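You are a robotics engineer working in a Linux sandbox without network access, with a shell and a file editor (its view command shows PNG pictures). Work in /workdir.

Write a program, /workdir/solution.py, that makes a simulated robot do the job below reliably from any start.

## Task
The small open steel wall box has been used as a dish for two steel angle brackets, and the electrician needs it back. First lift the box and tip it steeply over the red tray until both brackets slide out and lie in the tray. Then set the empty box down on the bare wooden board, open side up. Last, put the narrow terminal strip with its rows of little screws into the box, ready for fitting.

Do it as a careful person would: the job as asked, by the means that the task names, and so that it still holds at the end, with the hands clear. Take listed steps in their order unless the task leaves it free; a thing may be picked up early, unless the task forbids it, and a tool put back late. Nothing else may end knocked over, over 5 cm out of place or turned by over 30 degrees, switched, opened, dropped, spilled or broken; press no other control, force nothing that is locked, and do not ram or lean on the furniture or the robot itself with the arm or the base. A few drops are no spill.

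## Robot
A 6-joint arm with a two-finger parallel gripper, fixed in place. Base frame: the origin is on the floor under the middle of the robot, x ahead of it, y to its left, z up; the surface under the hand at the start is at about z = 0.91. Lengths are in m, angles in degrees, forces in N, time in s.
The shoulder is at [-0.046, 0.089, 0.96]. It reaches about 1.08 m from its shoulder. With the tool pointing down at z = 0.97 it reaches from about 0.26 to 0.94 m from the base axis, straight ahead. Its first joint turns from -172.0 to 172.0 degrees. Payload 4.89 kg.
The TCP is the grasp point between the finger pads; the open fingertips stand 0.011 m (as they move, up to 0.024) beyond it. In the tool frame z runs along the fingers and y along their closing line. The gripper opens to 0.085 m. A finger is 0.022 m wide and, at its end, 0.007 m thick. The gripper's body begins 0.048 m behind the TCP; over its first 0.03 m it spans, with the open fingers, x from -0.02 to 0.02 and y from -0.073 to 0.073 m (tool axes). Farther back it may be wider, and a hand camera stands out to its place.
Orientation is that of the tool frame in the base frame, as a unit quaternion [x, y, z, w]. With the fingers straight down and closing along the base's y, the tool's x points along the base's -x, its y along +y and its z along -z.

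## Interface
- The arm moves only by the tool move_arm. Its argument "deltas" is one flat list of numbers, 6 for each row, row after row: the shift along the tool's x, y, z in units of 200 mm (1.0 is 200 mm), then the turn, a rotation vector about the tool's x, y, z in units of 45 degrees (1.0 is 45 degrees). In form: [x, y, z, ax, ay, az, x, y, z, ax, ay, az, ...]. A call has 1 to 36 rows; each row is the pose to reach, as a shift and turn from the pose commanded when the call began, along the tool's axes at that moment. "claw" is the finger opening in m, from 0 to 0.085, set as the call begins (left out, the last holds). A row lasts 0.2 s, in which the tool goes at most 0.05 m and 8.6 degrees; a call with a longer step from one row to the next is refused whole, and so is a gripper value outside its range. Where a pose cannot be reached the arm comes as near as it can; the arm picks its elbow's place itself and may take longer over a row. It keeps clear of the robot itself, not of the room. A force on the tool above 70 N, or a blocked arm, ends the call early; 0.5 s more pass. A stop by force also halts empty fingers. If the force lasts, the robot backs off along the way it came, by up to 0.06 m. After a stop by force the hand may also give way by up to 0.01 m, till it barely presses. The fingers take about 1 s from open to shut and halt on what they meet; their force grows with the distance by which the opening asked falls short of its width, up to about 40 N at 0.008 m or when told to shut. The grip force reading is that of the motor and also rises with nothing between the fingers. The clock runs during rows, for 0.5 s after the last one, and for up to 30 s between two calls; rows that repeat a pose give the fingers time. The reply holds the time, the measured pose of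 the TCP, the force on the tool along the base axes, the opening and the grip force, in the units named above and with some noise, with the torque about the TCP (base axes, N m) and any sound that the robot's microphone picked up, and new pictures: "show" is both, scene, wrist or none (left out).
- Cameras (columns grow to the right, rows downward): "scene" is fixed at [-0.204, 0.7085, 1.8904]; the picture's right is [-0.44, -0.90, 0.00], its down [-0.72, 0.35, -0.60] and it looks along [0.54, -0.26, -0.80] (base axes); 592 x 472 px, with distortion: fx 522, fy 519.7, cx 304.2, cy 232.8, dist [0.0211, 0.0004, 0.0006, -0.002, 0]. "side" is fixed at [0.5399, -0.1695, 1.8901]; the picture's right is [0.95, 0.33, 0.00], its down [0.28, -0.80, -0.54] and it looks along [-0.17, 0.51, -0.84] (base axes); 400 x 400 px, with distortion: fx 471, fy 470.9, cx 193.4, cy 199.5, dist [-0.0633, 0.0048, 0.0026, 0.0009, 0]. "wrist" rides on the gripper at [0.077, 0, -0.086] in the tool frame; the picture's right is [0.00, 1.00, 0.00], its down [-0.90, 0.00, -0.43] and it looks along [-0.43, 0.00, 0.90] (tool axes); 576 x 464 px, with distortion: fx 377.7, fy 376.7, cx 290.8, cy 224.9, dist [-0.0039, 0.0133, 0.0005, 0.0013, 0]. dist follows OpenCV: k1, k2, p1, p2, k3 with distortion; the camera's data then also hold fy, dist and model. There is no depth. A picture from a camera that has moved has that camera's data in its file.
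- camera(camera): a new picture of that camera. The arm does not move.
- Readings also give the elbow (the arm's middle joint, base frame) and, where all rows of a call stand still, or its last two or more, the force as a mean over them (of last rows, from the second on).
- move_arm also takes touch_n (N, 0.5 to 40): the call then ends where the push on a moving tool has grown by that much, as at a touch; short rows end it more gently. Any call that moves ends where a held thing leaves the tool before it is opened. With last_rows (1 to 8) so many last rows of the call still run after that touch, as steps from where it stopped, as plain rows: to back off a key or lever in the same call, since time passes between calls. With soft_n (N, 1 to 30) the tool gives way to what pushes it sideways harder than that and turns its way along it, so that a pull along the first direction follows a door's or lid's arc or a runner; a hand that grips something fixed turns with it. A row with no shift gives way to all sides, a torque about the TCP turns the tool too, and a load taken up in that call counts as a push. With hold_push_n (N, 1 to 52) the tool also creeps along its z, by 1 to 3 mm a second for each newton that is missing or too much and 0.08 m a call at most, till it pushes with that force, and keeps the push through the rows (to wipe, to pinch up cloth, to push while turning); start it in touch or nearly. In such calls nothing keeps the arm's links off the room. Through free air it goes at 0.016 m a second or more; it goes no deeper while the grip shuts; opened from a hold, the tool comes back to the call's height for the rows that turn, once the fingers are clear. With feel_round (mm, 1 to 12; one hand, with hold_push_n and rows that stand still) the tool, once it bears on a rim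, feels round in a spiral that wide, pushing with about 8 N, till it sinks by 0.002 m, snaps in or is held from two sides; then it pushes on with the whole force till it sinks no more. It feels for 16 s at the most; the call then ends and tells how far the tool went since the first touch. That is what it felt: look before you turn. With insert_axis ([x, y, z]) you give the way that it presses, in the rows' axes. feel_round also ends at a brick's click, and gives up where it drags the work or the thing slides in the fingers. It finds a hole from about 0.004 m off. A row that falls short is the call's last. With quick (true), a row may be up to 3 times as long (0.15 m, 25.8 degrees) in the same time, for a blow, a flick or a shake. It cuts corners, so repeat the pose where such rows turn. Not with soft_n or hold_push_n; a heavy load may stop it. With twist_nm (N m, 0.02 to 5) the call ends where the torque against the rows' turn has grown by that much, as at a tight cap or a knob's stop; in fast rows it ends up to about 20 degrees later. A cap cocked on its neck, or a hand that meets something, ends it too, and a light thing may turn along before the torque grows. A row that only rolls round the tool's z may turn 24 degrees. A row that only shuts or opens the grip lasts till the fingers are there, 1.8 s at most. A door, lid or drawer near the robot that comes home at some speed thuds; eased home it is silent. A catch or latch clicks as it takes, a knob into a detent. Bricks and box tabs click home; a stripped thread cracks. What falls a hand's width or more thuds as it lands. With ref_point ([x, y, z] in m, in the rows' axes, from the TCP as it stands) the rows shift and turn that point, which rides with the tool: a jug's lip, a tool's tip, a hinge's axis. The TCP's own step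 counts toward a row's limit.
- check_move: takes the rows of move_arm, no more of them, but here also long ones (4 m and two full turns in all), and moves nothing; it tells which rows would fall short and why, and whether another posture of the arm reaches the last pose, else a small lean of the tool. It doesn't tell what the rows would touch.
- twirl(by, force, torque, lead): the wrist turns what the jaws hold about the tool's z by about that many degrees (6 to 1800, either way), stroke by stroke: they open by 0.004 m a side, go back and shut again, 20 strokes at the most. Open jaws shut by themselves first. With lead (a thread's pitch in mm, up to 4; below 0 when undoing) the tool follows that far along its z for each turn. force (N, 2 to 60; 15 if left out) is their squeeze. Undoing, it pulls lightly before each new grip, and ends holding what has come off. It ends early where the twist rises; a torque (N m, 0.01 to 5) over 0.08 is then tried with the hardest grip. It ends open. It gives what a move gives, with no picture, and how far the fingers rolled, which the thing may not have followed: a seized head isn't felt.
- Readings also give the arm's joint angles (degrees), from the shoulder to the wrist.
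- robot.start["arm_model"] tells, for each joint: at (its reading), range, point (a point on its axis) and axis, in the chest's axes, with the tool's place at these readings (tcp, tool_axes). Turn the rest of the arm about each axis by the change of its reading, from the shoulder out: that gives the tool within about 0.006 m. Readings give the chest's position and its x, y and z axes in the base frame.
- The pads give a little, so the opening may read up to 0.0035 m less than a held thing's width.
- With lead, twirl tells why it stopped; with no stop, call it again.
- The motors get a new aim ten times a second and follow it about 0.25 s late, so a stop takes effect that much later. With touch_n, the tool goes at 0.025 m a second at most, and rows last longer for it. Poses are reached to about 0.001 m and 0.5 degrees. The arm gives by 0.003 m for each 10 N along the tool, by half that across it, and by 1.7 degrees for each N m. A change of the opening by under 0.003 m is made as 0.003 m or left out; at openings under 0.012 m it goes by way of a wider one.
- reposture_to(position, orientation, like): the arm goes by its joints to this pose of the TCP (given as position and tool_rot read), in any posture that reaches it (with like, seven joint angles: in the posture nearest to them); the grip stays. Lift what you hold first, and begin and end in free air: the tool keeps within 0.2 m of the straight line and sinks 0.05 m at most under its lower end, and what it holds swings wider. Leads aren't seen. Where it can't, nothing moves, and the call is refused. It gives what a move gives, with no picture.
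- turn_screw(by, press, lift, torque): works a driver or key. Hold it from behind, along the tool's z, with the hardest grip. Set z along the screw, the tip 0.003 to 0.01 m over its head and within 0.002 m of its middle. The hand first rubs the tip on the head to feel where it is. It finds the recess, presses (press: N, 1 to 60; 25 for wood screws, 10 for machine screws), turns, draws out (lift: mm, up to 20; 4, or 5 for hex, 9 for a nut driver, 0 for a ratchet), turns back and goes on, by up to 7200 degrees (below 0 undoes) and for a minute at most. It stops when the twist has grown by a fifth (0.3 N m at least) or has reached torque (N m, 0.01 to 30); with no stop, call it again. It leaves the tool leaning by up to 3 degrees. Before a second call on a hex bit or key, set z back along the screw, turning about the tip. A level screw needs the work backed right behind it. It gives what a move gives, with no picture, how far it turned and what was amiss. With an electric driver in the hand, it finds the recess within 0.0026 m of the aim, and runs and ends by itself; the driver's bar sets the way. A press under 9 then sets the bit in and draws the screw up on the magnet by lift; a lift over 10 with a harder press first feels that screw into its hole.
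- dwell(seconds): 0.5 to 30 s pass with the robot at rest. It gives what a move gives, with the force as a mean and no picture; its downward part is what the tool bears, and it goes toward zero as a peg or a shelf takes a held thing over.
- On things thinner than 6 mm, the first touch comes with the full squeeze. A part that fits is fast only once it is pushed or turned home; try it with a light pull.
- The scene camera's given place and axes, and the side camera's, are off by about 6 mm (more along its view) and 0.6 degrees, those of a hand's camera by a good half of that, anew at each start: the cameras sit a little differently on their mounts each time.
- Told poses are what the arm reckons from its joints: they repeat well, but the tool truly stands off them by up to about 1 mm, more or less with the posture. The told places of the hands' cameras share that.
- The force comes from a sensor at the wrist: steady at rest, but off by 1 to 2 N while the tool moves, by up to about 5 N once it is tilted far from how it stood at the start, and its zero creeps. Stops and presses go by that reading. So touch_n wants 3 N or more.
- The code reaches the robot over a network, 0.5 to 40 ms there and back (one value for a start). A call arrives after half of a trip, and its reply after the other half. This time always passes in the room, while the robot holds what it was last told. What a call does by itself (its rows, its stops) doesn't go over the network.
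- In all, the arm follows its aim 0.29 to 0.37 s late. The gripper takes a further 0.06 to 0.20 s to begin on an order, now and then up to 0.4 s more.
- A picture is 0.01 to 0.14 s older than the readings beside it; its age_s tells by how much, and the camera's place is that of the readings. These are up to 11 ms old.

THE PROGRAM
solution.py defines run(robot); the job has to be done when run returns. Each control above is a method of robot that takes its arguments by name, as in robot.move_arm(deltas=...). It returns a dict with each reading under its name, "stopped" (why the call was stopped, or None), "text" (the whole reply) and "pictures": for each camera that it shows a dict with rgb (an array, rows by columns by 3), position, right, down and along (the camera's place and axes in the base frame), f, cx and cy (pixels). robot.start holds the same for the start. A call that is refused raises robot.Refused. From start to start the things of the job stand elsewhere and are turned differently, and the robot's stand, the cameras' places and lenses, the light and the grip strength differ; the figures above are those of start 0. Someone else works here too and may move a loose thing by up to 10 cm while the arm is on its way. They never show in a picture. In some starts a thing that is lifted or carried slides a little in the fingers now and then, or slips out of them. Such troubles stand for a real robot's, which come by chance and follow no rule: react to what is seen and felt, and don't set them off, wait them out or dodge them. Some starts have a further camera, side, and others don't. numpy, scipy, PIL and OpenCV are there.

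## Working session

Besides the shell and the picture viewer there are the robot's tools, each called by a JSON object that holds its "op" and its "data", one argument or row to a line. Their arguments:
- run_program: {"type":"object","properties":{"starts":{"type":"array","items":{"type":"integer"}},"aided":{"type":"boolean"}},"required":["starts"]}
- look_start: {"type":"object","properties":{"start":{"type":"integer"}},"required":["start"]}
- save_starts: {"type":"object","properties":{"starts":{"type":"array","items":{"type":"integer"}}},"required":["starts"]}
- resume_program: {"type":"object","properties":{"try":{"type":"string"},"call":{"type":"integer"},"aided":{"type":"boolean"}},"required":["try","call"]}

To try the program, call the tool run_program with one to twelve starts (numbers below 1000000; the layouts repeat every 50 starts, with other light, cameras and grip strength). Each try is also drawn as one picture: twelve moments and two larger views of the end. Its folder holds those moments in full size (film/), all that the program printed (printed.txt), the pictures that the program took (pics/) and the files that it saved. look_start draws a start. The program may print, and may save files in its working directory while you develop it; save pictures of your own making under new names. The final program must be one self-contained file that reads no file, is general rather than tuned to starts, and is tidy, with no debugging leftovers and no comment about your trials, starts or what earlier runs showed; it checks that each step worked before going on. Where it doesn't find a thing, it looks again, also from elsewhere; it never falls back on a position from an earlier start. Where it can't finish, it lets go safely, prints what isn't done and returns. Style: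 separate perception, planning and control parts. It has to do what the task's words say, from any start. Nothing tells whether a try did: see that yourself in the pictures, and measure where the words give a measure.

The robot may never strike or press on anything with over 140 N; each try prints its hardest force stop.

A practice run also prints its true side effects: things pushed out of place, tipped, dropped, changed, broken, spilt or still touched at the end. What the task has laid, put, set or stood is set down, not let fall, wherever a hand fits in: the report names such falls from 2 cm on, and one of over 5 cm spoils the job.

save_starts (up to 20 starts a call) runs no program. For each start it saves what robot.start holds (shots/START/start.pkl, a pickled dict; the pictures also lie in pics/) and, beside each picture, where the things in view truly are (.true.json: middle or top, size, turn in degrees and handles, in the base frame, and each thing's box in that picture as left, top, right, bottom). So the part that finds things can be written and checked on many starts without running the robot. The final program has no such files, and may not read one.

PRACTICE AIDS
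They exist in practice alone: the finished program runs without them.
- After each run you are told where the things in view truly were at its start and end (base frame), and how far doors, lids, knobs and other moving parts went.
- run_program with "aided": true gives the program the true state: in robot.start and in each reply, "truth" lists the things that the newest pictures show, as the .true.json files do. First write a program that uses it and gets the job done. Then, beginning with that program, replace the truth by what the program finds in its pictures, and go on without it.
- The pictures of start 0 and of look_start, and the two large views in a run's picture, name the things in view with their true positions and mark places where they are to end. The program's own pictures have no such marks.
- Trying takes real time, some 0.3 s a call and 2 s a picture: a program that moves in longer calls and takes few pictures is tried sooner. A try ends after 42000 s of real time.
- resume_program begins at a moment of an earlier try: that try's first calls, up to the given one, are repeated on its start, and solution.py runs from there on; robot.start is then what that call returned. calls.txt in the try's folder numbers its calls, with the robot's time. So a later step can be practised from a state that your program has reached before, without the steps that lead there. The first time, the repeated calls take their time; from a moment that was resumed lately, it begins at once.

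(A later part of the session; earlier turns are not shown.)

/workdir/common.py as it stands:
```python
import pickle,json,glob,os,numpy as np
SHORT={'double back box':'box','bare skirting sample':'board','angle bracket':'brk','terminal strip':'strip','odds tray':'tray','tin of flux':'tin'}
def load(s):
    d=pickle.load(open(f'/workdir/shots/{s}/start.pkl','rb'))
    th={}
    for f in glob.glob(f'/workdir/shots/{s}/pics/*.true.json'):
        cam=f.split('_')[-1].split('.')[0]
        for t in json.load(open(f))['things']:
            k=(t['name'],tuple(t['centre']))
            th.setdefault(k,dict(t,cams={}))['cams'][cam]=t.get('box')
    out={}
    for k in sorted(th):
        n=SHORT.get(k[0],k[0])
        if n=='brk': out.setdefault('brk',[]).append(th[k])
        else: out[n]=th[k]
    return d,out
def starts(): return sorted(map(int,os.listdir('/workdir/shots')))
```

View /workdir/v/a.jpg

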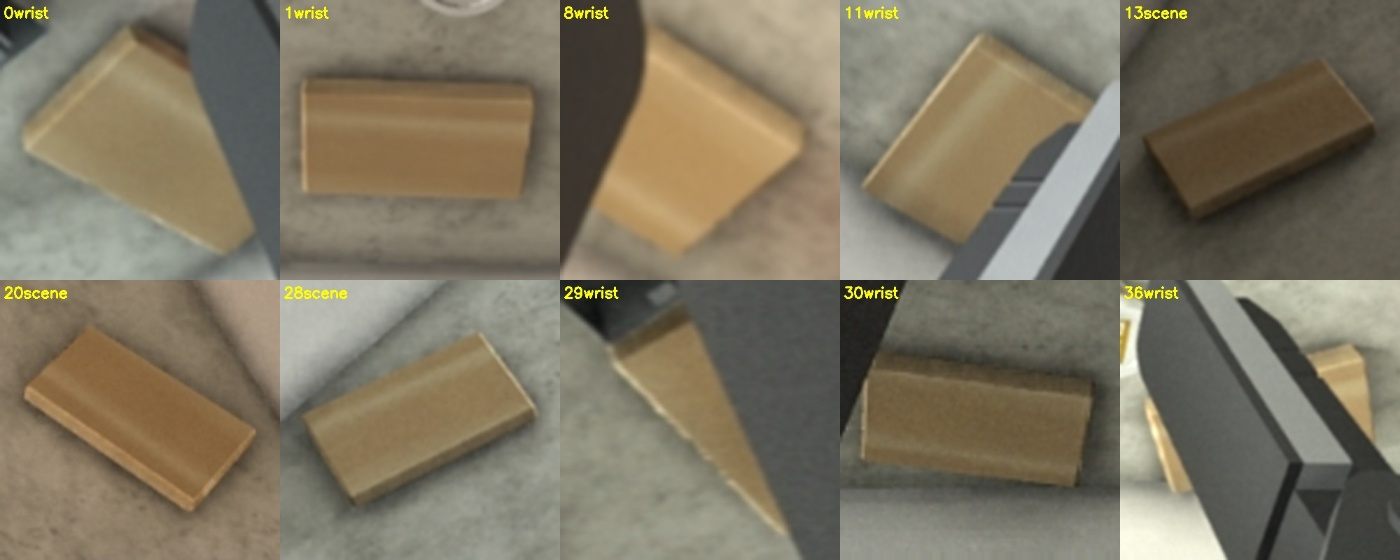

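```bash
cd /workdir; cat > explib.py <<'E'
import numpy as np, pickle
from scipy.spatial.transform import Rotation as Rot
np.set_printoptions(precision=4,suppress=True)
Z=np.array([0,0,1.])
def rot(axis,deg): return Rot.from_rotvec(np.radians(deg)*np.asarray(axis,float)).as_matrix()
def head(a): return np.array([np.cos(np.radians(a)),np.sin(np.radians(a)),0])
def tool(az,lean,roll=0):
    # camera on the far/top side at roll 0
    u=head(az); z=u*np.sin(np.radians(lean))-Z*np.cos(np.radians(lean)); x=u*np.cos(np.radians(lean))+Z*np.sin(np.radians(lean))
    return np.array([x,np.cross(z,x),z]).T@rot(Z,roll)
def fk(q):
    A=rot(Z,q[0]); Y=np.array([0,1.,0])
    e=rot(Y,q[1])@Z*.425; w=e+rot(Y,q[1]+q[2])@Z*.392; P=rot(Y,q[1]+q[2]-q[3])
    R=P@rot([-1,0,0],q[4])@rot(Y,q[5])@np.array([[-1,0,0],[0,0,1],[0,1,0.]])
    p=w+Y*.134+P[:,0]*.1+R[:,2]*.242
    return A@p+[.06,0,.96],A@R
def ik(p,R):
    W=p-.242*R[:,2]-[.06,0,.96]
    q1=np.degrees(np.arctan2(W[1],W[0])-np.arcsin(.134/np.hypot(*W[:2])))
    A=rot(Z,q1); W=A.T@W; r=A.T@R; a,b,c=r[:,2]
    q5=np.degrees(np.arccos(b)); ph=np.degrees(np.arctan2(-a,-c)); P=rot([0,1,0],ph)
    w=W-P[:,0]*.1; L=np.hypot(w[0],w[2]); cs=(L*L-.425**2-.392**2)/(2*.425*.392)
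    if cs>1: return None
    q3=np.degrees(np.arccos(cs)); q2=np.degrees(np.arctan2(w[0],w[2])-np.arctan2(.392*np.sin(np.radians(q3)),.425+.392*cs))
    M=(P@rot([-1,0,0],q5)).T@r@np.array([[-1,0,0],[0,0,1],[0,1,0.]]).T
    return np.array([q1,q2,q3,q2+q3-ph,q5,np.degrees(np.arctan2(M[0,2],M[0,0]))])
class Bot:
    def __init__(s,robot):
        s.r=robot; s.last=robot.start; s.sync(); s.log=[]
    def meas(s): return np.array(s.last['position']),Rot.from_quat(s.last['tool_rot']).as_matrix()
    def sync(s): s.p,s.R=s.meas()
    def q(s): return np.array(s.last['joint angles'])[[0,1,3,4,5,6]]
    def path(s,poses,tag='',**kw):
        for i in range(0,len(poses),36):
            ch=poses[i:i+36]; d=[]
            for p,R in ch: d+=list(s.R.T@(p-s.p)/.2)+list(Rot.from_matrix(s.R.T@R).as_rotvec(degrees=True)/45)
            k=dict(kw)
            if i+36<len(poses): k.pop('show',None)
            s.last=s.r.move_arm(deltas=[float(x) for x in d],**k); s.p,s.R=ch[-1]
            p,R=s.meas(); l=s.last
            print(tag,'t',l['clock'],'err',(p-s.p)*1000,round(np.degrees(Rot.from_matrix(s.R.T@R).magnitude()),2),'F',l['force'],'T',l['wrist_torque'],'op',l['opening'],l['gripper_force'],'q',s.q(),l['stopped'],{k:v for k,v in l.items() if k not in s.r.start and k!='truth'})
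            if l['stopped']: print(l['text']); s.sync(); break
        s.keep(tag)
        return s.last
    def keep(s,tag):
        if s.last.get('pictures'): s.log.append((tag,s.last)); pickle.dump(s.log,open('log.pkl','wb'))
    def line(s,p,R=None,step=.03,ang=6,**kw):
        R=s.R if R is None else R; rv=Rot.from_matrix(s.R.T@R).as_rotvec()
        n=max(1,int(np.ceil(max(np.linalg.norm(p-s.p)/step,np.degrees(np.linalg.norm(rv))/ang))))
        return s.path([(s.p+(p-s.p)*t,s.R@Rot.from_rotvec(rv*t).as_matrix()) for t in np.arange(1,n+1)/n],**kw)
    def joint(s,p,R,**kw):
        q0=ik(s.p,s.R);q1=ik(p,R); n=2
        while True:
            P=[fk(q0+(q1-q0)*t) for t in np.arange(n+1)/n]
            if max(max(np.linalg.norm(a[0]-b[0])/.04,np.degrees(Rot.from_matrix(a[1].T@b[1]).magnitude())/8) for a,b in zip(P,P[1:]))<1: break
            n+=1
        return s.path(P[1:],**kw)
    def grip(s,w,n=7,**kw): return s.path([(s.p,s.R)]*n,claw=w,**kw)
def truth(rep):
    t={}
    for x in rep['truth']:
        t[x['name'].split()[-1]]=x
    return t
E
python3 - <<'E'
from common import *
from explib import *
for s in starts():
    d,t=load(s)
    b=t['box'];u=head(b['yaw'])
    q=ik(np.array(b['centre'])-u*.04,tool(b['yaw'],45))
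    print(s,np.round(q),end=';  ' if s%2==0 else '\n')
q=np.array(d['joint angles'])[[0,1,3,4,5,6]];print(fk(q)[0],d['position'],ik(*fk(q)),q)
for al in range(0,80,5):
    best=0
    for r in np.arange(.8,1.12,.002):
      for az in range(-10,20,2):
        q=ik(np.array([.06+r,0,.943]),tool(az,al))
        if q is not None and q[2]>6 and abs(q[5])<174: best=(round(r,3),az,np.round(q))
    print(al,best)
E
cat > exp1.py <<'E'
def run(robot):
    b=Bot(robot); print(robot.start['truth']); T=truth(robot.start)
    box=T['box']; yaw=box['yaw']; u=head(yaw); c=np.array(box['centre']); AL=45
    R=tool(yaw,AL); g=c-u*.04; g[2]=.931
    print(ik(g,R))
    b.joint(np.array([*(u*.40)[:2],1.25]),tool(yaw+10,80),tag='room1',show='both')
    b.joint(np.array([*(u*.40)[:2],1.42]),tool(yaw+10,80),tag='room2',show='both')
    b.joint(np.array([*(u*.40)[:2],1.42]),tool(yaw+10,110),tag='room3',show='both')
    b.joint(np.array([*(u*.40)[:2],1.25]),tool(yaw+10,110),tag='room4',show='both')
    b.joint(g+[0,0,.14]-u*.02,R,tag='above',show='both')
    b.line(g+[0,0,.06],tag='above2',show='both')
    b.line(g,tag='down',touch_n=5,show='both')
    b.grip(0,tag='close',show='both')
    b.line(g+[0,0,.12],tag='lift',show='both')
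    print(robot.dwell(seconds=1)['text'])
    tr=np.array(T['tray']['centre']); az=np.degrees(np.arctan2(tr[1],tr[0]-.06))+8
    lip=R.T@(u*.09+Z*.01)
    def pose(lean,roll,z):
        Rr=tool(az,lean,roll); return np.array([tr[0],tr[1],z])-Rr@lip,Rr
    b.joint(*pose(AL,0,1.06),tag='tray',show='both')
    sg=-np.sign(b.q()[5])
    b.path([pose(AL,sg*r,1.06-.04*r/180) for r in np.arange(6,91,6)],tag='roll90',show='both')
    b.path([pose(AL,sg*r,1.06-.04*r/180) for r in np.arange(96,181,6)],tag='roll180',show='both')
    for l in (55,65,75,85,95):
        b.path([pose(x,sg*180,1.02) for x in np.arange(l-8,l+1,2)],tag=f'pitch{l}',show='both')
        print([(x['centre'],x['tilt']) for x in b.last['truth'] if 'brack' in x['name'] or 'box' in x['name']])
    b.path([pose(x,sg*180,1.02) for x in np.arange(90,AL-1,-5)]+[pose(AL,sg*r,1.06-.04*r/180) for r in np.arange(174,-1,-6)],tag='back',show='both')
    print(robot.dwell(seconds=1)['text'])
    bd=np.array(T['sample']['centre']); az=np.degrees(np.arctan2(bd[1],bd[0]-.06))+8
    g2=bd-head(az)*.04; g2[2]=.931+.018
    b.joint(g2+[0,0,.08],tool(az,AL),tag='board',show='both')
    b.line(g2+[0,0,.01],tag='board1')
    b.line(g2-[0,0,.005],step=.002,tag='board2',touch_n=4,show='both')
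    b.grip(.085,tag='open')
    b.line(b.p+[0,0,.1],tag='up',show='both')
    st=T['strip']; sy=st['yaw']; sc=np.array(st['centre']); ra=np.degrees(np.arctan2(sc[1],sc[0]-.06))
    sy=ra+(sy-ra+90)%180-90
    g3=sc.copy(); g3[2]=.91+.018
    b.joint(g3+[0,0,.12],tool(sy,AL),tag='strip',claw=.045,show='both')
    b.line(g3+[0,0,.04],tag='strip1',show='both')
    b.line(g3-[0,0,.01],step=.003,tag='strip2',touch_n=4,show='both')
    b.line(b.p+[0,0,.003],tag='strip3')
    b.grip(0,tag='close',show='both')
    z=b.p[2]
    b.line(b.p+[0,0,.12],tag='lift',show='both')
    g4=bd.copy(); g4[2]=z+.018+.002
    b.joint(g4+[0,0,.08],tool(az,AL),tag='overbox',show='both')
    b.line(g4+[0,0,.01],tag='in')
    b.line(g4-[0,0,.008],step=.002,tag='in2',touch_n=4,show='both')
    b.grip(.03,tag='open',show='both')
    b.line(b.p+[0,0,.1],tag='up',show='both')
E
cat explib.py exp1.py > solution.py
```

```text
0 [ 28.  14. 138. 195.  78. 168.];  1 [  28.   19.  129.  189.  110. -159.]
2 [ 36.  18. 132. 194.  84. 174.];  3 [ 32.  18. 131. 193.  81. 171.]
4 [ 44.  30. 110. 185.  89. 179.];  5 [ 30.  23. 123. 190.  79. 169.]
6 [ -44.   22.  125.  192.   90. -180.];  7 [ 39.  24. 122. 190.  86. 176.]
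8 [-66.   0. 155. 198.  75. 165.];  9 [ 31.  23. 123. 190.  80. 170.]
10 [ 34.  35. 101. 180.  82. 172.];  11 [-86. -13. 162. 186.  62. 148.]
12 [ 32.  23. 123. 190.  81. 171.];  13 [  47.   30.  111.  185.   91. -179.]
14 [  50.   24.  122.  190.   93. -177.];  15 [ 28.  23. 123. 190.  78. 168.]
16 [ 34.  19. 130. 193.  82. 172.];  17 [  24.   12.  141.  195.  107. -163.]
18 [-46.   5. 150. 200.  89. 179.];  19 [  48.   25.  119.  189.   92. -178.]
20 [ -40.    7.  148.  200.   94. -176.];  21 [ 37.  19. 130. 194.  84. 174.]
22 [ 39.  32. 107. 184.  86. 175.];  23 [  45.   25.  120.  190.   90. -180.]
24 [ 38.  28. 114. 187.  85. 175.];  25 [ 29.  23. 123. 190.  79. 168.]
26 [ 36.  17. 134. 195.  84. 174.];  27 [  55.   28.  115.  187.   97. -173.]
28 [-106.  -12.  157.  171.   52.  129.];  29 [ 29.  23. 123. 190.  79. 169.]
30 [-24.  12. 140. 194.  73. 162.];  31 [  56.   33.  105.  182.   98. -172.]
32 [ 43.  13. 140. 198.  89. 179.];  33 [ 32.  24. 122. 189.  81. 170.]
34 [ 44.  35. 102. 181.  89. 179.];  35 [ 44.  26. 118. 189.  89. 179.]
36 [  33.   25.  118.  183.  113. -155.];  37 [ 38.  27. 115. 187.  85. 175.]
38 [  48.   25.  119.  189.   92. -178.];  39 [ 19.  18. 131. 191.  72. 161.]
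[0.358  0.1498 1.3293] [0.3583, 0.1495, 1.3293] [  3.  -17.6  75.9  58.4  90.    3. ] [  3.  -17.6  75.9  58.4  90.    3. ]
0 (np.float64(0.894), 18, array([ -9.,  71.,   7.,  78.,  90., 153.]))
5 (np.float64(0.916), 18, array([ -9.,  71.,   7.,  83.,  88., 153.]))
10 (np.float64(0.94), 8, array([ -9.,  73.,   6.,  88.,  87., 163.]))
15 (np.float64(0.962), 6, array([ -9.,  73.,   6.,  94.,  86., 166.]))
20 (np.float64(0.982), 10, array([ -9.,  74.,   7., 100.,  83., 162.]))
25 (np.float64(1.002), 8, array([ -9.,  75.,   7., 106.,  83., 164.]))
30 (np.float64(1.02), 8, array([-10.,  77.,   7., 112.,  81., 165.]))
35 (np.float64(1.036), 10, array([-10.,  78.,   6., 118.,  79., 163.]))
40 (np.float64(1.05), 10, array([-10.,  79.,   7., 124.,  77., 164.]))
45 (np.float64(1.064), 2, array([ -9.,  81.,   6., 132.,  82., 172.]))
50 (np.float64(1.072), 10, array([-11.,  82.,   7., 137.,  74., 166.]))
55 (np.float64(1.08), 8, array([-11.,  84.,   7., 144.,  75., 169.]))
60 (np.float64(1.086), 4, array([-10.,  86.,   6., 151.,  78., 173.]))
65 (np.float64(1.086), 10, array([-11.,  87.,   6., 157.,  71., 171.]))
70 (np.float64(1.086), 8, array([-11.,  89.,   7., 165.,  72., 173.]))
75 (np.float64(1.08), 12, array([-12.,  90.,   7., 171.,  67., 173.]))
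```

{"op": "run_program", "data": {
  "starts": [8],
  "aided": true
}}

```text
start 8: the program ran to its end; ended at 96 s after 39 calls; force stops 0; side effects: none; picture: runs/003_start8/film.png
truly, at the start (base frame, m): double back box middle [0.428, -0.314, 0.926], turned -45.0 degrees; odds tray middle [0.692, -0.379, 0.94], turned 128.0 degrees; angle bracket middle [0.407, -0.293, 0.934], turned -45.0 degrees; angle bracket middle [0.449, -0.336, 0.934], turned -45.0 degrees; bare skirting sample middle [0.571, -0.64, 0.919], turned 46.0 degrees; terminal strip middle [0.282, -0.373, 0.918], turned -113.0 degrees; tin of flux middle [0.393, -0.548, 0.932], turned -45.0 degrees
truly, at the end (base frame, m): double back box middle [0.572, -0.641, 0.944], turned -43.0 degrees; odds tray middle [0.691, -0.38, 0.94], turned 128.0 degrees; angle bracket middle [0.584, -0.345, 0.934], turned 52.0 degrees; angle bracket middle [0.632, -0.332, 0.916], turned 142.0 degrees; bare skirting sample middle [0.571, -0.64, 0.919], turned 46.0 degrees; terminal strip middle [0.572, -0.64, 0.94], turned -43.0 degrees; tin of flux middle [0.393, -0.548, 0.932], turned -45.0 degrees; far top drawer middle [0.509, -0.32, 0.759], slid to 0.0 (shut 0.0, open 0.42)
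truly, parts that move: far top drawer slides from 0 (shut) to 420 (open) mm: 0 at the start, 0 to 0 on the way, 0 at the end; far middle drawer slides from 0 (shut) to 420 (open) mm: 0 at the start, 0 to 0 on the way, 0 at the end; oven mode dial turns from 0 (shut) to 270 (open) degrees: 0 at the start, 0 to 0 on the way, 0 at the end
.3  79.5 134. ] None {"joints allow a turn about the tool's z of": [40.0, -310.0], 'hardest press of base, trunk or arm so far': '88 N', 'stops so far': 2}
overbox t 89.2 err [ 0.7  0.8 -0.3] 0.38 F [-1.3, 0.3, 0.4] T [0.01, -0.04, 0.04] op 0.0201 24.1 q [-65.5  30.8  87.5 161.   74.2 163.9] None {"joints allow a turn about the tool's z of": [10.0, -340.0], 'hardest press of base, trunk or arm so far': '88 N', 'stops so far': 2}
in t 90.4 err [ 0.6  1.6 -0.4] 0.45 F [-1.6, 0.1, 0.4] T [0.05, -0.07, 0.11] op 0.0201 24.2 q [-65.4  35.8  91.1 169.7  74.2 163.8] None {"joints allow a turn about the tool's z of": [10.0, -340.0], 'hardest press of base, trunk or arm so far': '88 N', 'stops so far': 2}
in2 t 92.4 err [ 0.5  0.9 10.3] 0.44 F [-1.4, -0.1, 1.4] T [0.06, -0.09, 0.13] op 0.0201 23.9 q [-65.5  36.5  91.3 170.6  74.1 163.7] stopped in row 7: the force on the tool changed by as much as was asked; the commanded pose now lies on the row's line, as far along as the tool got {"joints allow a turn about the tool's z of": [10.0, -340.0], 'hardest press of base, trunk or arm so far': '88 N', 'stops so far': 2, 'stopped in row 7': "the force on the tool changed by as much as was asked; the commanded pose now lies on the row's line, as far along as the tool got"}
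clock: 92.4
position: [0.5715, -0.6391, 0.9585]
tool_rot: [0.859, -0.339, 0.357, 0.139]
force: [-1.4, -0.1, 1.4]
wrist_torque: [0.06, -0.09, 0.13]
opening: 0.0201
gripper_force: 23.9
joint angles: [-65.5, 36.5, 0.0, 91.3, 170.6, 74.1, 163.7]
elbow: [0.1712, -0.2269, 1.302]
joints allow a turn about the tool's z of: [10.0, -340.0]
chest position: [0.0, -0.0001, 0.96]
chest axes: [[1.0, 0.0, 0.0], [0.0, 1.0, 0.0], [0.0, 0.0, 1.0]]
hardest press of base, trunk or arm so far: 88 N
stops so far: 2
stopped in row 7: the force on the tool changed by as much as was asked; the commanded pose now lies on the row's line, as far along as the tool got
open t 94.6 err [0.1 0.  0. ] 0.52 F [-1.4, 0.5, 0.7] T [0.02, -0.07, 0.07] op 0.0299 0.1 q [-65.4  36.5  91.4 170.7  74.6 164.2] None {'mean force': [-1.36, 0.3, 0.88], "joints allow a turn about the tool's z of": [10.0, -340.0], 'hardest press of base, trunk or arm so far': '88 N', 'stops so far': 2}
up t 96.1 err [ 0.1 -0.1 -0.3] 0.44 F [-1.7, 0.6, 0.6] T [-0.01, -0.08, 0.05] op 0.0299 0.1 q [-65.4  29.4  86.1 158.3  74.6 164.2] None {"joints allow a turn about the tool's z of": [10.0, -340.0], 'hardest press of base, trunk or arm so far': '88 N', 'stops so far': 2}
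```

```bash
cd /workdir; ls runs/003_start8 runs/003_start8/pics | head -30 | tr '\n' ' '; grep -E "^\S+ t |^\[\(|mean" runs/003_start8/printed.txt | sed -e "s/\"joints allow[^]]*\],\?//" -e "s/hardest press of base, trunk or arm so far/press/" -e "s/the force on the tool changed.*got /TOUCH/" | cut -c1-260
```

```text
runs/003_start8: calls.txt film film.png log.pkl pics printed.txt solution.py  runs/003_start8/pics: 000_scene.json 000_scene.png 000_side.json 000_side.png 000_wrist.json 000_wrist.png 001_scene.json 001_scene.png 001_wrist.json 001_wrist.png 002_scene.json 002_scene.png 002_wrist.json 002_wrist.png 003_scene.json 003_scene.png 003_wrist.json 003_wrist.png 004_scene.json 004_scene.png room1 t 1.5 err [-72.3427 -76.7573  -1.8   ] 176.88 F [0.1, 0.1, 0.0] T [-0.02, 0.0, 0.0] op 0.0853 0.1 q [-93.3 -12.2  83.9  64.2  81.2 -71.8] None {'out of reach, approached as far as the arm can': "row 4 (row 4: the arm would meet the robot's body; short by
room2 t 2.3 err [ -72.4427  -76.9573 -171.8   ] 176.87 F [0.1, -0.1, -0.1] T [0.0, -0.02, 0.0] op 0.0853 0.0 q [-93.3 -12.1  83.8  64.2  81.2 -71.9] None {'out of reach, approached as far as the arm can': "row 1 (row 1: the arm would meet the robot's body; sho
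room3 t 3.9 err [ -73.0427  -77.4573 -171.1   ] 176.54 F [0.8, -0.1, -1.1] T [0.01, 0.1, 0.08] op 0.0853 0.0 q [-78.    0.2  72.3  51.2 104.9 -56. ] None {}
room4 t 6.1 err [ -1.2427 -87.2573  -3.5   ] 176.81 F [1.3, -0.2, -1.2] T [0.04, 0.19, 0.07] op 0.0853 0.1 q [-70.3   7.2  64.7  48.4 101.9 -48.7] stopped in row 5: the arm was blocked; the commanded pose is now the measured one { 'the wrist leant on something
above t 12.7 err [0.2264 0.4736 0.1   ] 0.2 F [-1.8, -0.2, 1.4] T [0.14, -0.03, 0.15] op 0.0853 0.0 q [-68.  -31.2 143.4 154.6  74.1 163.1] None { 'stops so far': 1}
above2 t 14.0 err [-0.5157  0.1157 -0.    ] 0.1 F [-2.0, 0.6, 0.3] T [-0.02, -0.12, 0.1] op 0.0853 0.1 q [-66.5 -15.6 150.2 177.5  74.9 164.5] None { 'stops so far': 1}
down t 17.0 err [-0.5157  0.6157  0.2   ] 0.19 F [-1.1, 0.5, 1.1] T [0.07, 0.03, 0.06] op 0.0853 0.1 q [-66.5  -1.5 154.9 196.2  74.9 164.5] None { 'stops so far': 1}
close t 19.4 err [-0.6157  0.7157  0.4   ] 0.19 F [-1.4, 0.1, 1.1] T [0.1, 0.0, 0.1] op 0.0721 23.6 q [-66.5  -1.6 154.9 196.1  74.9 164.5] None {'mean force': [-1.47, 0.4, 1.44],  'stops so far': 1}
lift t 21.1 err [-0.0157  0.5157 -0.1   ] 0.25 F [-1.9, 0.0, -1.7] T [0.11, -0.06, 0.12] op 0.0721 23.6 q [-66.3 -24.5 143.8 162.   75.  164.5] None { 'stops so far': 1}
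mean force: [-1.31, 0.0, -1.24]
tray t 24.6 err [-0.0242  0.1059 -0.7   ] 0.22 F [-1.3, -0.6, -1.1] T [0.13, 0.05, 0.1] op 0.0721 24.0 q [-51.5   8.7 116.3 166.2  70.2 159. ] None { 'stops so far': 1}
roll90 t 28.3 err [-0.6938  0.016  -0.6   ] 0.1 F [-1.0, 0.0, -1.8] T [-0.03, 0.02, -0.01] op 0.0721 23.0 q [-55.7  14.7 103.5 158.1  67.5  65.6] None { 'stops so far': 1}
roll180 t 31.9 err [-0.0084  0.6993  0.    ] 0.31 F [-1.2, -0.4, -1.0] T [0.09, -0.02, 0.05] op 0.0721 23.3 q [-46.6  17.3  95.5 155.4  73.4 -16.9] None { 'stops so far': 1}
pitch55 t 33.5 err [-0.3773  0.8461  0.4308] 0.35 F [-1.0, -0.2, -1.6] T [0.1, 0.02, 0.04] op 0.0721 23.7 q [-48.4  16.1 104.1 172.1  69.7 -15.2] None { 'stops so far': 1}
[([0.697, -0.381, 1.07], 100), ([0.686, -0.39, 1.066], 100), ([0.692, -0.392, 1.027], 100)]
pitch65 t 35.2 err [-0.4079  0.4613 -0.0925] 0.27 F [-1.3, -0.3, -1.1] T [0.05, 0.04, 0.08] op 0.0721 24.0 q [-50.3  17.4 111.  190.6  65.5 -12.6] None { 'heard': 'thud', 'stops so far': 1}
[([0.689, -0.377, 1.07], 110), ([0.59, -0.338, 0.948], 78), ([0.627, -0.363, 0.948], 61)]
pitch75 t 36.8 err [0.4632 0.3299 0.0577] 0.29 F [-1.6, 0.2, -0.6] T [0.05, 0.11, 0.04] op 0.0721 23.5 q [-51.9  21.1 115.6 209.5  62.3  -8.4] None { 'stops so far': 1}
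[([0.682, -0.374, 1.069], 120), ([0.584, -0.345, 0.934], 0), ([0.632, -0.332, 0.916], 137)]
pitch85 t 38.4 err [-0.0825  0.729  -0.1719] 0.15 F [-1.6, -0.3, -0.4] T [0.09, 0.19, 0.14] op 0.0721 23.1 q [-53.3  27.1 117.8 229.   59.9  -3. ] None { 'stops so far': 1}
[([0.673, -0.37, 1.066], 130), ([0.584, -0.345, 0.934], 0), ([0.632, -0.332, 0.916], 137)]
pitch95 t 40.7 err [ 6.4675  0.6228 25.6887] 2.96 F [-1.7, -0.6, -1.0] T [0.04, 0.12, 0.15] op 0.0721 24.0 q [-53.6  29.6 117.  239.   59.4   0.6] stopped in row 5: the arm was blocked (forearm on something outside); the commanded pose is now the measured one 
[([0.672, -0.367, 1.086], 137), ([0.584, -0.345, 0.934], 0), ([0.632, -0.332, 0.916], 137)]
back t 48.6 err [ 0.41    0.2755 -0.0894] 0.36 F [-1.5, -0.6, -0.7] T [0.09, -0.03, 0.09] op 0.0721 24.4 q [-54.2  10.  114.7 165.3  68.6 132.4] None { 'press': '88 N', 'stops so far': 2}
back t 50.0 err [-0.5242  0.2059  0.2   ] 0.25 F [-1.5, -0.2, -0.3] T [0.11, 0.0, 0.06] op 0.0721 23.6 q [-51.6   8.6 116.3 166.1  70.1 158.6] None { 'press': '88 N', 'stops so far': 2}
mean force: [-1.53, -0.38, -0.73]
board t 53.7 err [ 0.2655 -0.2809  0.7   ] 0.34 F [-1.1, 0.4, -1.1] T [0.06, 0.02, 0.02] op 0.0721 24.0 q [-66.9  26.5  95.5 164.7  73.4 162.9] None { 'press': '88 N', 'stops so far': 2}
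board1 t 55.0 err [ 0.2655 -0.2809  0.1   ] 0.1 F [-1.6, 0.2, -0.8] T [0.08, -0.03, 0.09] op 0.0721 23.3 q [-66.9  32.2  98.8 173.6  73.6 162.9] None { 'press': '88 N', 'stops so far': 2}
board2 t 57.1 err [-0.6345 -0.1809  5.4   ] 0.1 F [-1.4, -0.2, 0.7] T [0.13, -0.01, 0.11] op 0.0721 23.4 q [-66.9  33.   99.2 174.7  73.5 162.9] stopped in row 8: TOUCH{ 'press': '88 N', 'stops so far': 2, 'stopped in row 8': "the force on the tool changed by 
open t 59.4 err [0. 0. 0.] 0.14 F [-1.5, -0.1, 0.7] T [0.07, -0.02, 0.13] op 0.0853 0.0 q [-66.9  33.   99.2 174.7  73.5 162.9] None {'mean force': [-1.49, 0.1, 0.74],  'press': '88 N', 'stops so far': 2}
up t 60.8 err [ 0.5  0.2 -0.1] 0.14 F [-1.2, -0.3, 0.4] T [0.1, -0.03, 0.1] op 0.0853 0.0 q [-66.9  25.1  94.2 161.8  73.5 162.9] None { 'press': '88 N', 'stops so far': 2}
strip t 68.9 err [0.6675 0.5173 0.1051] 0.31 F [-1.1, 0.4, 0.3] T [-0.01, -0.05, 0.22] op 0.0452 0.0 q [ -59.1   -7.6  129.4  153.   120.4 -105.3] None { 'press': '88 N', 'stops so far': 2}
strip t 70.3 err [ 0.6 -0.1  0.5] 0.38 F [-0.6, 1.3, -0.2] T [-0.12, 0.0, 0.23] op 0.0452 0.1 q [ -58.3  -11.2  133.4  152.3  125.6 -135.1] None { 'press': '88 N', 'stops so far': 2}
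strip1 t 71.5 err [0.7 0.  0.2] 0.4 F [-0.6, 0.7, -0.3] T [-0.08, 0.01, 0.2] op 0.0452 0.1 q [ -58.2   -0.9  140.1  169.3  125.7 -134.9] None { 'press': '88 N', 'stops so far': 2}
strip2 t 74.9 err [ 1.   0.  15.2] 0.4 F [-1.1, 1.5, 0.9] T [-0.09, -0.05, 0.25] op 0.0452 0.1 q [ -58.2    5.1  142.2  177.4  125.7 -134.9] stopped in row 14: TOUCH{ 'press': '88 N', 'stops so far': 2, 'stopped in row 14': "the force on the tool changed by as
strip3 t 75.8 err [-0.1 -0.1  0.2] 0.0 F [-1.3, 0.6, -0.5] T [-0.1, -0.04, 0.25] op 0.0452 0.2 q [ -58.2    4.5  142.1  176.6  125.6 -134.9] None { 'press': '88 N', 'stops so far': 2}
close t 78.4 err [-0.1 -0.1  0.3] 0.0 F [-1.4, 0.9, -0.4] T [-0.1, -0.04, 0.25] op 0.0201 23.5 q [ -58.2    4.5  142.1  176.6  125.6 -134.9] None {'mean force': [-1.27, 0.69, -0.26],  'press': '88 N', 'stops so far': 2}
lift t 79.8 err [-1.2  0.   0.4] 0.15 F [-1.3, 1.3, -0.4] T [-0.13, -0.02, 0.29] op 0.0201 23.5 q [ -58.4  -12.1  132.6  150.6  125.5 -135.1] None { 'press': '88 N', 'stops so far': 2}
overbox t 87.8 err [ 0.3472  0.5348 -0.7586] 0.19 F [-1.7, 0.3, 0.7] T [0.05, -0.07, 0.13] op 0.0201 24.1 q [-64.7  26.5  92.1 160.3  79.5 134. ] None { 'press': '88 N', 'stops so far': 2}
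overbox t 89.2 err [ 0.7  0.8 -0.3] 0.38 F [-1.3, 0.3, 0.4] T [0.01, -0.04, 0.04] op 0.0201 24.1 q [-65.5  30.8  87.5 161.   74.2 163.9] None { 'press': '88 N', 'stops so far': 2}
in t 90.4 err [ 0.6  1.6 -0.4] 0.45 F [-1.6, 0.1, 0.4] T [0.05, -0.07, 0.11] op 0.0201 24.2 q [-65.4  35.8  91.1 169.7  74.2 163.8] None { 'press': '88 N', 'stops so far': 2}
in2 t 92.4 err [ 0.5  0.9 10.3] 0.44 F [-1.4, -0.1, 1.4] T [0.06, -0.09, 0.13] op 0.0201 23.9 q [-65.5  36.5  91.3 170.6  74.1 163.7] stopped in row 7: TOUCH{ 'press': '88 N', 'stops so far': 2, 'stopped in row 7': "the force on the tool changed by as much as 
open t 94.6 err [0.1 0.  0. ] 0.52 F [-1.4, 0.5, 0.7] T [0.02, -0.07, 0.07] op 0.0299 0.1 q [-65.4  36.5  91.4 170.7  74.6 164.2] None {'mean force': [-1.36, 0.3, 0.88],  'press': '88 N', 'stops so far': 2}
up t 96.1 err [ 0.1 -0.1 -0.3] 0.44 F [-1.7, 0.6, 0.6] T [-0.01, -0.08, 0.05] op 0.0299 0.1 q [-65.4  29.4  86.1 158.3  74.6 164.2] None { 'press': '88 N', 'stops so far': 2}
```

View /workdir/runs/003_start8/film.png

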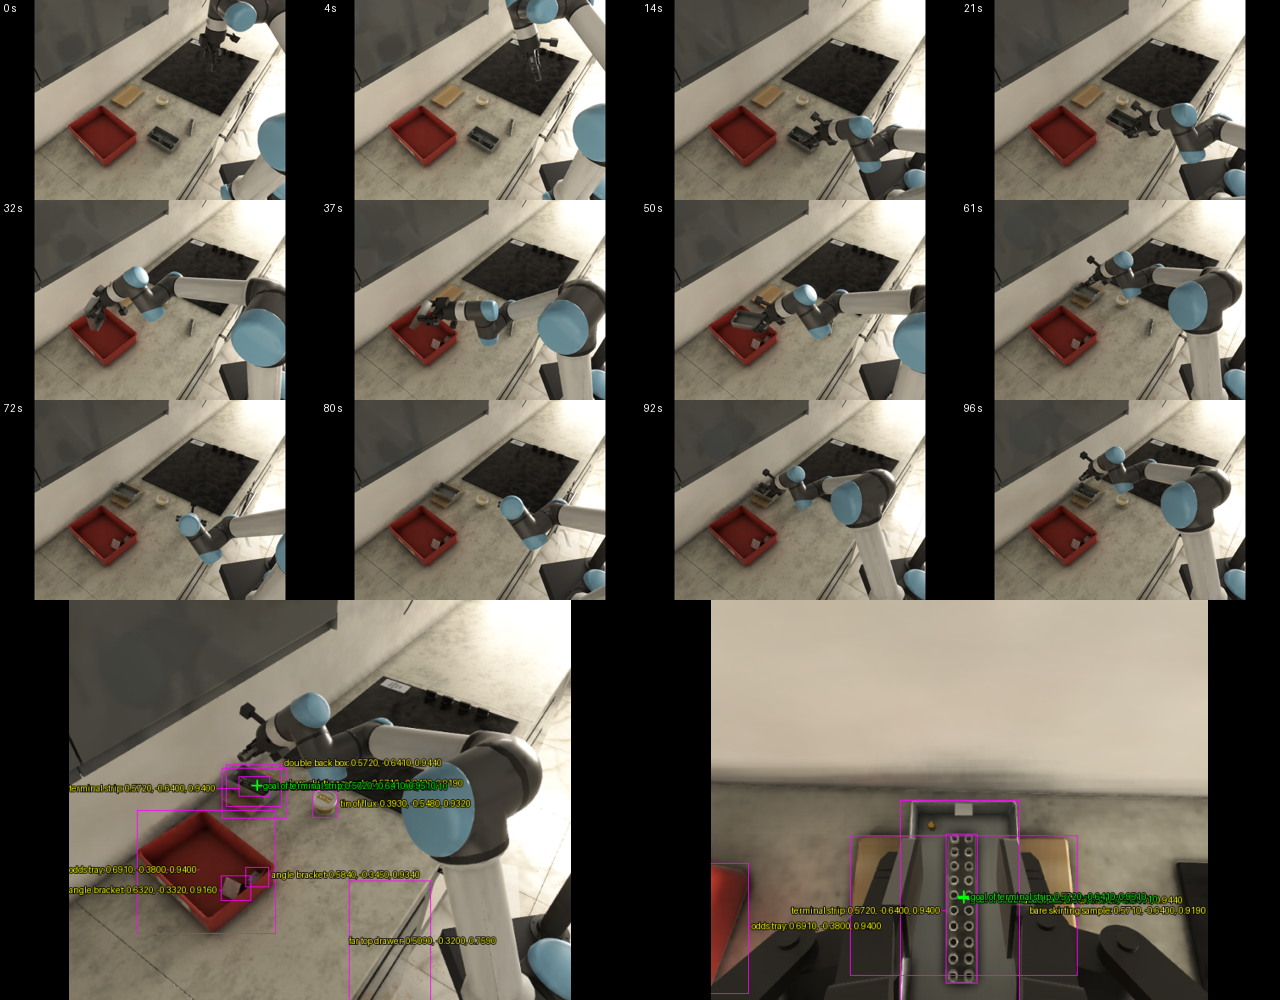

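```bash
cd /workdir; cat > mont.py <<'E'
import sys,pickle,cv2,numpy as np
def mont(ims,cols,path,w=400):
    out=[]
    for tag,im in ims:
        im=cv2.resize(np.ascontiguousarray(im),(w,int(w*.8)),interpolation=cv2.INTER_AREA if im.shape[1]>w else cv2.INTER_CUBIC); cv2.putText(im,str(tag),(4,18),0,.6,(0,255,255),2); out.append(im)
    out+=[out[0]*0]*(-len(out)%cols)
    cv2.imwrite(path,np.vstack([np.hstack(out[i:i+cols]) for i in range(0,len(out),cols)]),[1,90])
if __name__=='__main__':
    L=pickle.load(open(sys.argv[1]+'/log.pkl','rb'))
    idx=eval(sys.argv[3]) if len(sys.argv)>3 else range(len(L))
    mont([(f'{i} {L[i][0]}',L[i][1]['pictures'][sys.argv[2]]['rgb'][:,:,::-1]) for i in idx],int(sys.argv[4]) if len(sys.argv)>4 else 5,'v/a.jpg',int(sys.argv[5]) if len(sys.argv)>5 else 360)
E
python3 mont.py runs/003_start8 wrist "[4,5,6,7,8,9,10,11,12,13,14,17,18,19,20,21,22,24,25,26]"; grep -E "^room" runs/003_start8/printed.txt | cut -c150-600; grep -E "blocked|leant" runs/003_start8/printed.txt | grep -v " t " | head; head -5 runs/003_start8/calls.txt | cut -c1-200
```

```text
{'out of reach, approached as far as the arm can': "row 4 (row 4: the arm would meet the robot's body; short by 0.008 m and 4.0 degrees)", "joints allow a turn about the tool's z of": [240.0, -100.0]}
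None {'out of reach, approached as far as the arm can': "row 1 (row 1: the arm would meet the robot's body; short by 0.037 m and 0.0 degrees)", "joints allow a turn about the tool's z of": [240.0, -100.0]}
None {"joints allow a turn about the tool's z of": [230.0, -120.0]}
opped in row 5: the arm was blocked; the commanded pose is now the measured one {"joints allow a turn about the tool's z of": [220.0, -120.0], 'the wrist leant on something, up to 28 N': '', 'stops so far': 1, 'stopped in row 5': 'the arm was blocked; the commanded pose is now the measured one'}
the wrist leant on something, up to 28 N
stopped in row 5: the arm was blocked; the commanded pose is now the measured one
the forearm leant on something, up to 93 N
stopped in row 5: the arm was blocked (forearm on something outside); the commanded pose is now the measured one
1 1.5 s move_arm
2 2.3 s move_arm
3 3.9 s move_arm
4 6.1 s move_arm
5 12.7 s move_arm
```

View /workdir/v/a.jpg

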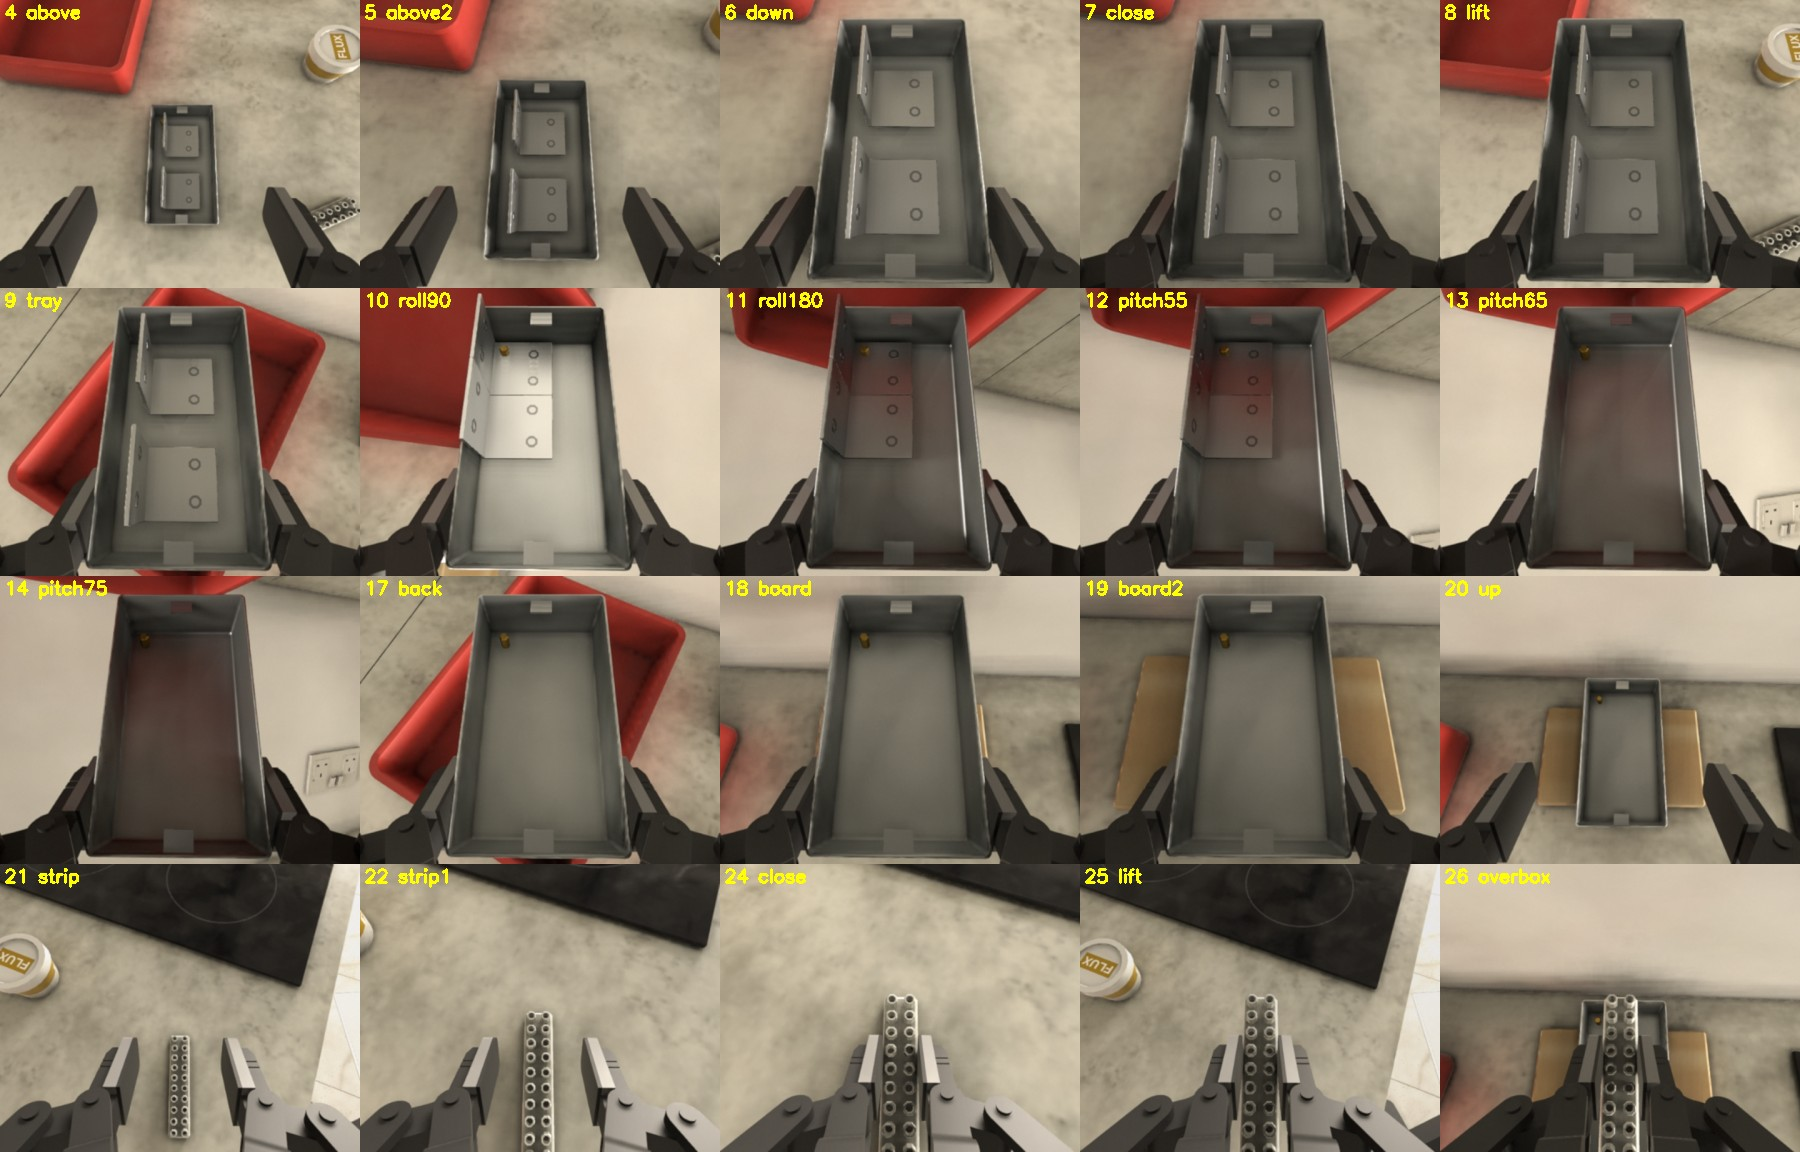

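```bash
cd /workdir; cat > exp2.py <<'E'
def run(robot):
    b=Bot(robot); T=truth(robot.start)
    box=T['box']; yaw=box['yaw']; u=head(yaw); v=head(yaw+90)
    def chk(q1,n=12):
        q0=b.q(); d=[]
        for t in np.arange(1,n+1)/n:
            p,R=fk(q0+(np.array(q1)-q0)*t); d+=list(b.R.T@(p-b.p)/.2)+list(Rot.from_matrix(b.R.T@R).as_rotvec(degrees=True)/45)
        try: r=robot.check_move(deltas=[float(x) for x in d]); print(q1,r['text'][:400].replace('\n',' | '), [k for k in r])
        except Exception as e: print(q1,'EXC',e)
    q=b.q()
    chk([-93.3,-12.2,83.9,64.2,81.2,-71.8]); chk([-96,-14,86,62,79,-68]); chk([-120,*q[1:]]); chk([q[0],-30,100,70,90,q[5]]); chk([q[0],-6,79,50,90,q[5]]);chk([q[0],-6,79,73,60,q[5]]);chk([q[0],-6,79,73,90,q[5]+60])
    b.line(b.p-[0,0,.15],tag='down')
    q=b.q()
    chk([-106,-12,157,171,52,q[5]]); chk([-106,-35,150,160,52,q[5]]); chk([-66,-45,150,160,74,q[5]])
    b.joint(u*.55+v*.1+Z*1.08,tool(yaw+10,45),tag='a')
    b.joint(u*.62+v*.1+Z*1.12,tool(yaw+10,90),tag='room1',show='both')
    b.joint(u*.62+v*.1+Z*1.2,tool(yaw+10,125),tag='room2',show='both')
    b.joint(u*.55+v*.1+Z*1.33,tool(yaw+10,115),tag='room3',show='both')
    b.joint(u*.55+v*.0+Z*1.25,tool(yaw-25,125),tag='room4',show='both')
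E
cat explib.py exp2.py > solution.py
python3 - <<'E'
from common import *
from explib import *
import cv2
def poly(t):
    u=head(t['yaw'])[:2];v=head(t['yaw']+90)[:2];a,b=np.array(t['size'][:2])/2;c=np.array(t['centre'][:2])
    C=[c+u*a*i+v*b*j for i,j in((1,1),(-1,1),(-1,-1),(1,-1))]
    return np.concatenate([np.linspace(C[i],C[(i+1)%4],60) for i in range(4)])
def gap(a,b): return np.linalg.norm(poly(a)[:,None]-poly(b)[None],axis=2).min()*1000
for k in (('box','tray'),('box','strip'),('box','board'),('board','tray'),('board','strip'),('tray','strip')):
    g=sorted((round(gap(load(s)[1][k[0]],load(s)[1][k[1]])),s) for s in starts());print(k,g[:9])
E
```

```text
('box', 'tray') [(25, 1), (30, 13), (32, 37), (38, 36), (41, 8), (41, 27), (41, 29), (44, 31), (46, 20)]
('box', 'strip') [(18, 9), (23, 1), (24, 33), (28, 15), (29, 27), (33, 7), (40, 39), (42, 32), (46, 24)]
('box', 'board') [(25, 29), (26, 24), (42, 31), (50, 0), (64, 14), (71, 10), (84, 34), (90, 5), (113, 36)]
('board', 'tray') [(33, 34), (36, 29), (41, 24), (45, 0), (49, 2), (57, 38), (63, 9), (76, 17), (85, 8)]
('board', 'strip') [(27, 7), (56, 24), (88, 29), (97, 14), (100, 5), (113, 33), (116, 18), (124, 16), (134, 3)]
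('tray', 'strip') [(83, 27), (132, 1), (180, 32), (197, 14), (200, 19), (202, 34), (204, 29), (206, 33), (214, 20)]
```

{"op": "run_program", "data": {
  "starts": [8],
  "aided": true
}}

```text
start 8: the program ran to its end; ended at 32 s after 18 calls; force stops 0; side effects: none; picture: runs/004_start8/film.png
truly, at the start (base frame, m): double back box middle [0.428, -0.314, 0.926], turned -45.0 degrees; odds tray middle [0.692, -0.379, 0.94], turned 128.0 degrees; angle bracket middle [0.407, -0.293, 0.934], turned -45.0 degrees; angle bracket middle [0.449, -0.336, 0.934], turned -45.0 degrees; bare skirting sample middle [0.571, -0.64, 0.919], turned 46.0 degrees; terminal strip middle [0.282, -0.373, 0.918], turned -113.0 degrees; tin of flux middle [0.393, -0.548, 0.932], turned -45.0 degrees
truly, at the end (base frame, m): double back box middle [0.437, -0.326, 0.926], turned -44.0 degrees; odds tray middle [0.692, -0.379, 0.94], turned 128.0 degrees; angle bracket middle [0.416, -0.305, 0.934], turned -44.0 degrees; angle bracket middle [0.459, -0.347, 0.934], turned -44.0 degrees; bare skirting sample middle [0.571, -0.64, 0.919], turned 46.0 degrees; terminal strip middle [0.282, -0.373, 0.918], turned -113.0 degrees; tin of flux middle [0.393, -0.548, 0.932], turned -45.0 degrees
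truly, parts that move: oven mode dial turns from 0 (shut) to 270 (open) degrees: 0 at the start, 0 to 0 on the way, 0 at the end; far top drawer slides from 0 (shut) to 420 (open) mm: 0 at the start, 0 to 0 on the way, 0 at the end
ch, approached as far as the arm can': 'row 6 (row 6: joint 6 at its end (1 is at the shoulder); short by 0.005 m and 5.0 degrees)', "joints allow a turn about the tool's z of": [0.0, -350.0]}
room2 t 17.9 err [ 4.7202 -6.562  -1.5399] 5.09 F [-2.2, 0.0, -0.8] T [-0.07, 0.09, 0.23] op 0.0853 0.0 q [-63.4  26.3 122.7 264.   64.4 -92.7] None {"joints allow a turn about the tool's z of": [260.0, -80.0]}
room2 t 20.7 err [ 3.6831 -5.7045 13.2   ] 27.76 F [-1.3, 0.1, -0.8] T [-0.06, 0.06, 0.15] op 0.0853 0.0 q [ -63.4   25.8  120.9  267.7   64.7 -139.1] stopped in row 8: the arm was blocked (forearm on something outside); the commanded pose is now the measured one {"joints allow a turn about the tool's z of": [310.0, -30.0], 'the forearm leant on something, up to 79 N': '', 'hardest press of base, trunk or arm so far': '78 N', 'stops so far': 1, 'stopped in row 8': 'the arm was blocked (forearm on something outside); the commanded pose is now the measured one'}
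clock: 20.7
position: [0.5128, -0.3734, 1.2132]
tool_rot: [0.446, -0.262, 0.854, 0.059]
force: [-1.3, 0.1, -0.8]
wrist_torque: [-0.06, 0.06, 0.15]
opening: 0.0853
gripper_force: 0.0
joint angles: [-63.4, 25.8, 0.0, 120.9, 267.7, 64.7, -139.1]
elbow: [0.1491, -0.1622, 1.3431]
joints allow a turn about the tool's z of: [310.0, -30.0]
the forearm leant on something, up to 79 N
chest position: [0.0001, -0.0002, 0.96]
chest axes: [[1.0, 0.0, -0.0001], [0.0, 1.0, 0.0001], [0.0001, -0.0001, 1.0]]
hardest press of base, trunk or arm so far: 78 N
stops so far: 1
stopped in row 8: the arm was blocked (forearm on something outside); the commanded pose is now the measured one
room3 t 22.2 err [-0.1194  0.5981 -0.5   ] 0.28 F [-1.1, 0.2, -0.9] T [-0.09, 0.02, 0.13] op 0.0853 0.1 q [ -68.3    0.3  128.4  247.9   60.3 -164.7] None {"joints allow a turn about the tool's z of": [340.0, -10.0], 'hardest press of base, trunk or arm so far': '78 N', 'stops so far': 1}
room4 t 30.1 err [ 0.0323  0.4067 -0.3099] 0.28 F [-1.7, 0.2, -1.1] T [-0.1, 0.14, 0.31] op 0.0853 0.0 q [-62.8  16.7 127.1 268.   90.3 113.6] None {"joints allow a turn about the tool's z of": [60.0, -280.0], 'hardest press of base, trunk or arm so far': '78 N', 'stops so far': 1}
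room4 t 32.3 err [-0.0087  0.4087  0.1   ] 0.25 F [-0.8, 0.1, -1.1] T [-0.13, 0.12, 0.26] op 0.0853 0.0 q [-61.8  20.  127.1 272.2  96.6 175.3] None {"joints allow a turn about the tool's z of": [0.0, -350.0], 'hardest press of base, trunk or arm so far': '78 N', 'stops so far': 1}
```

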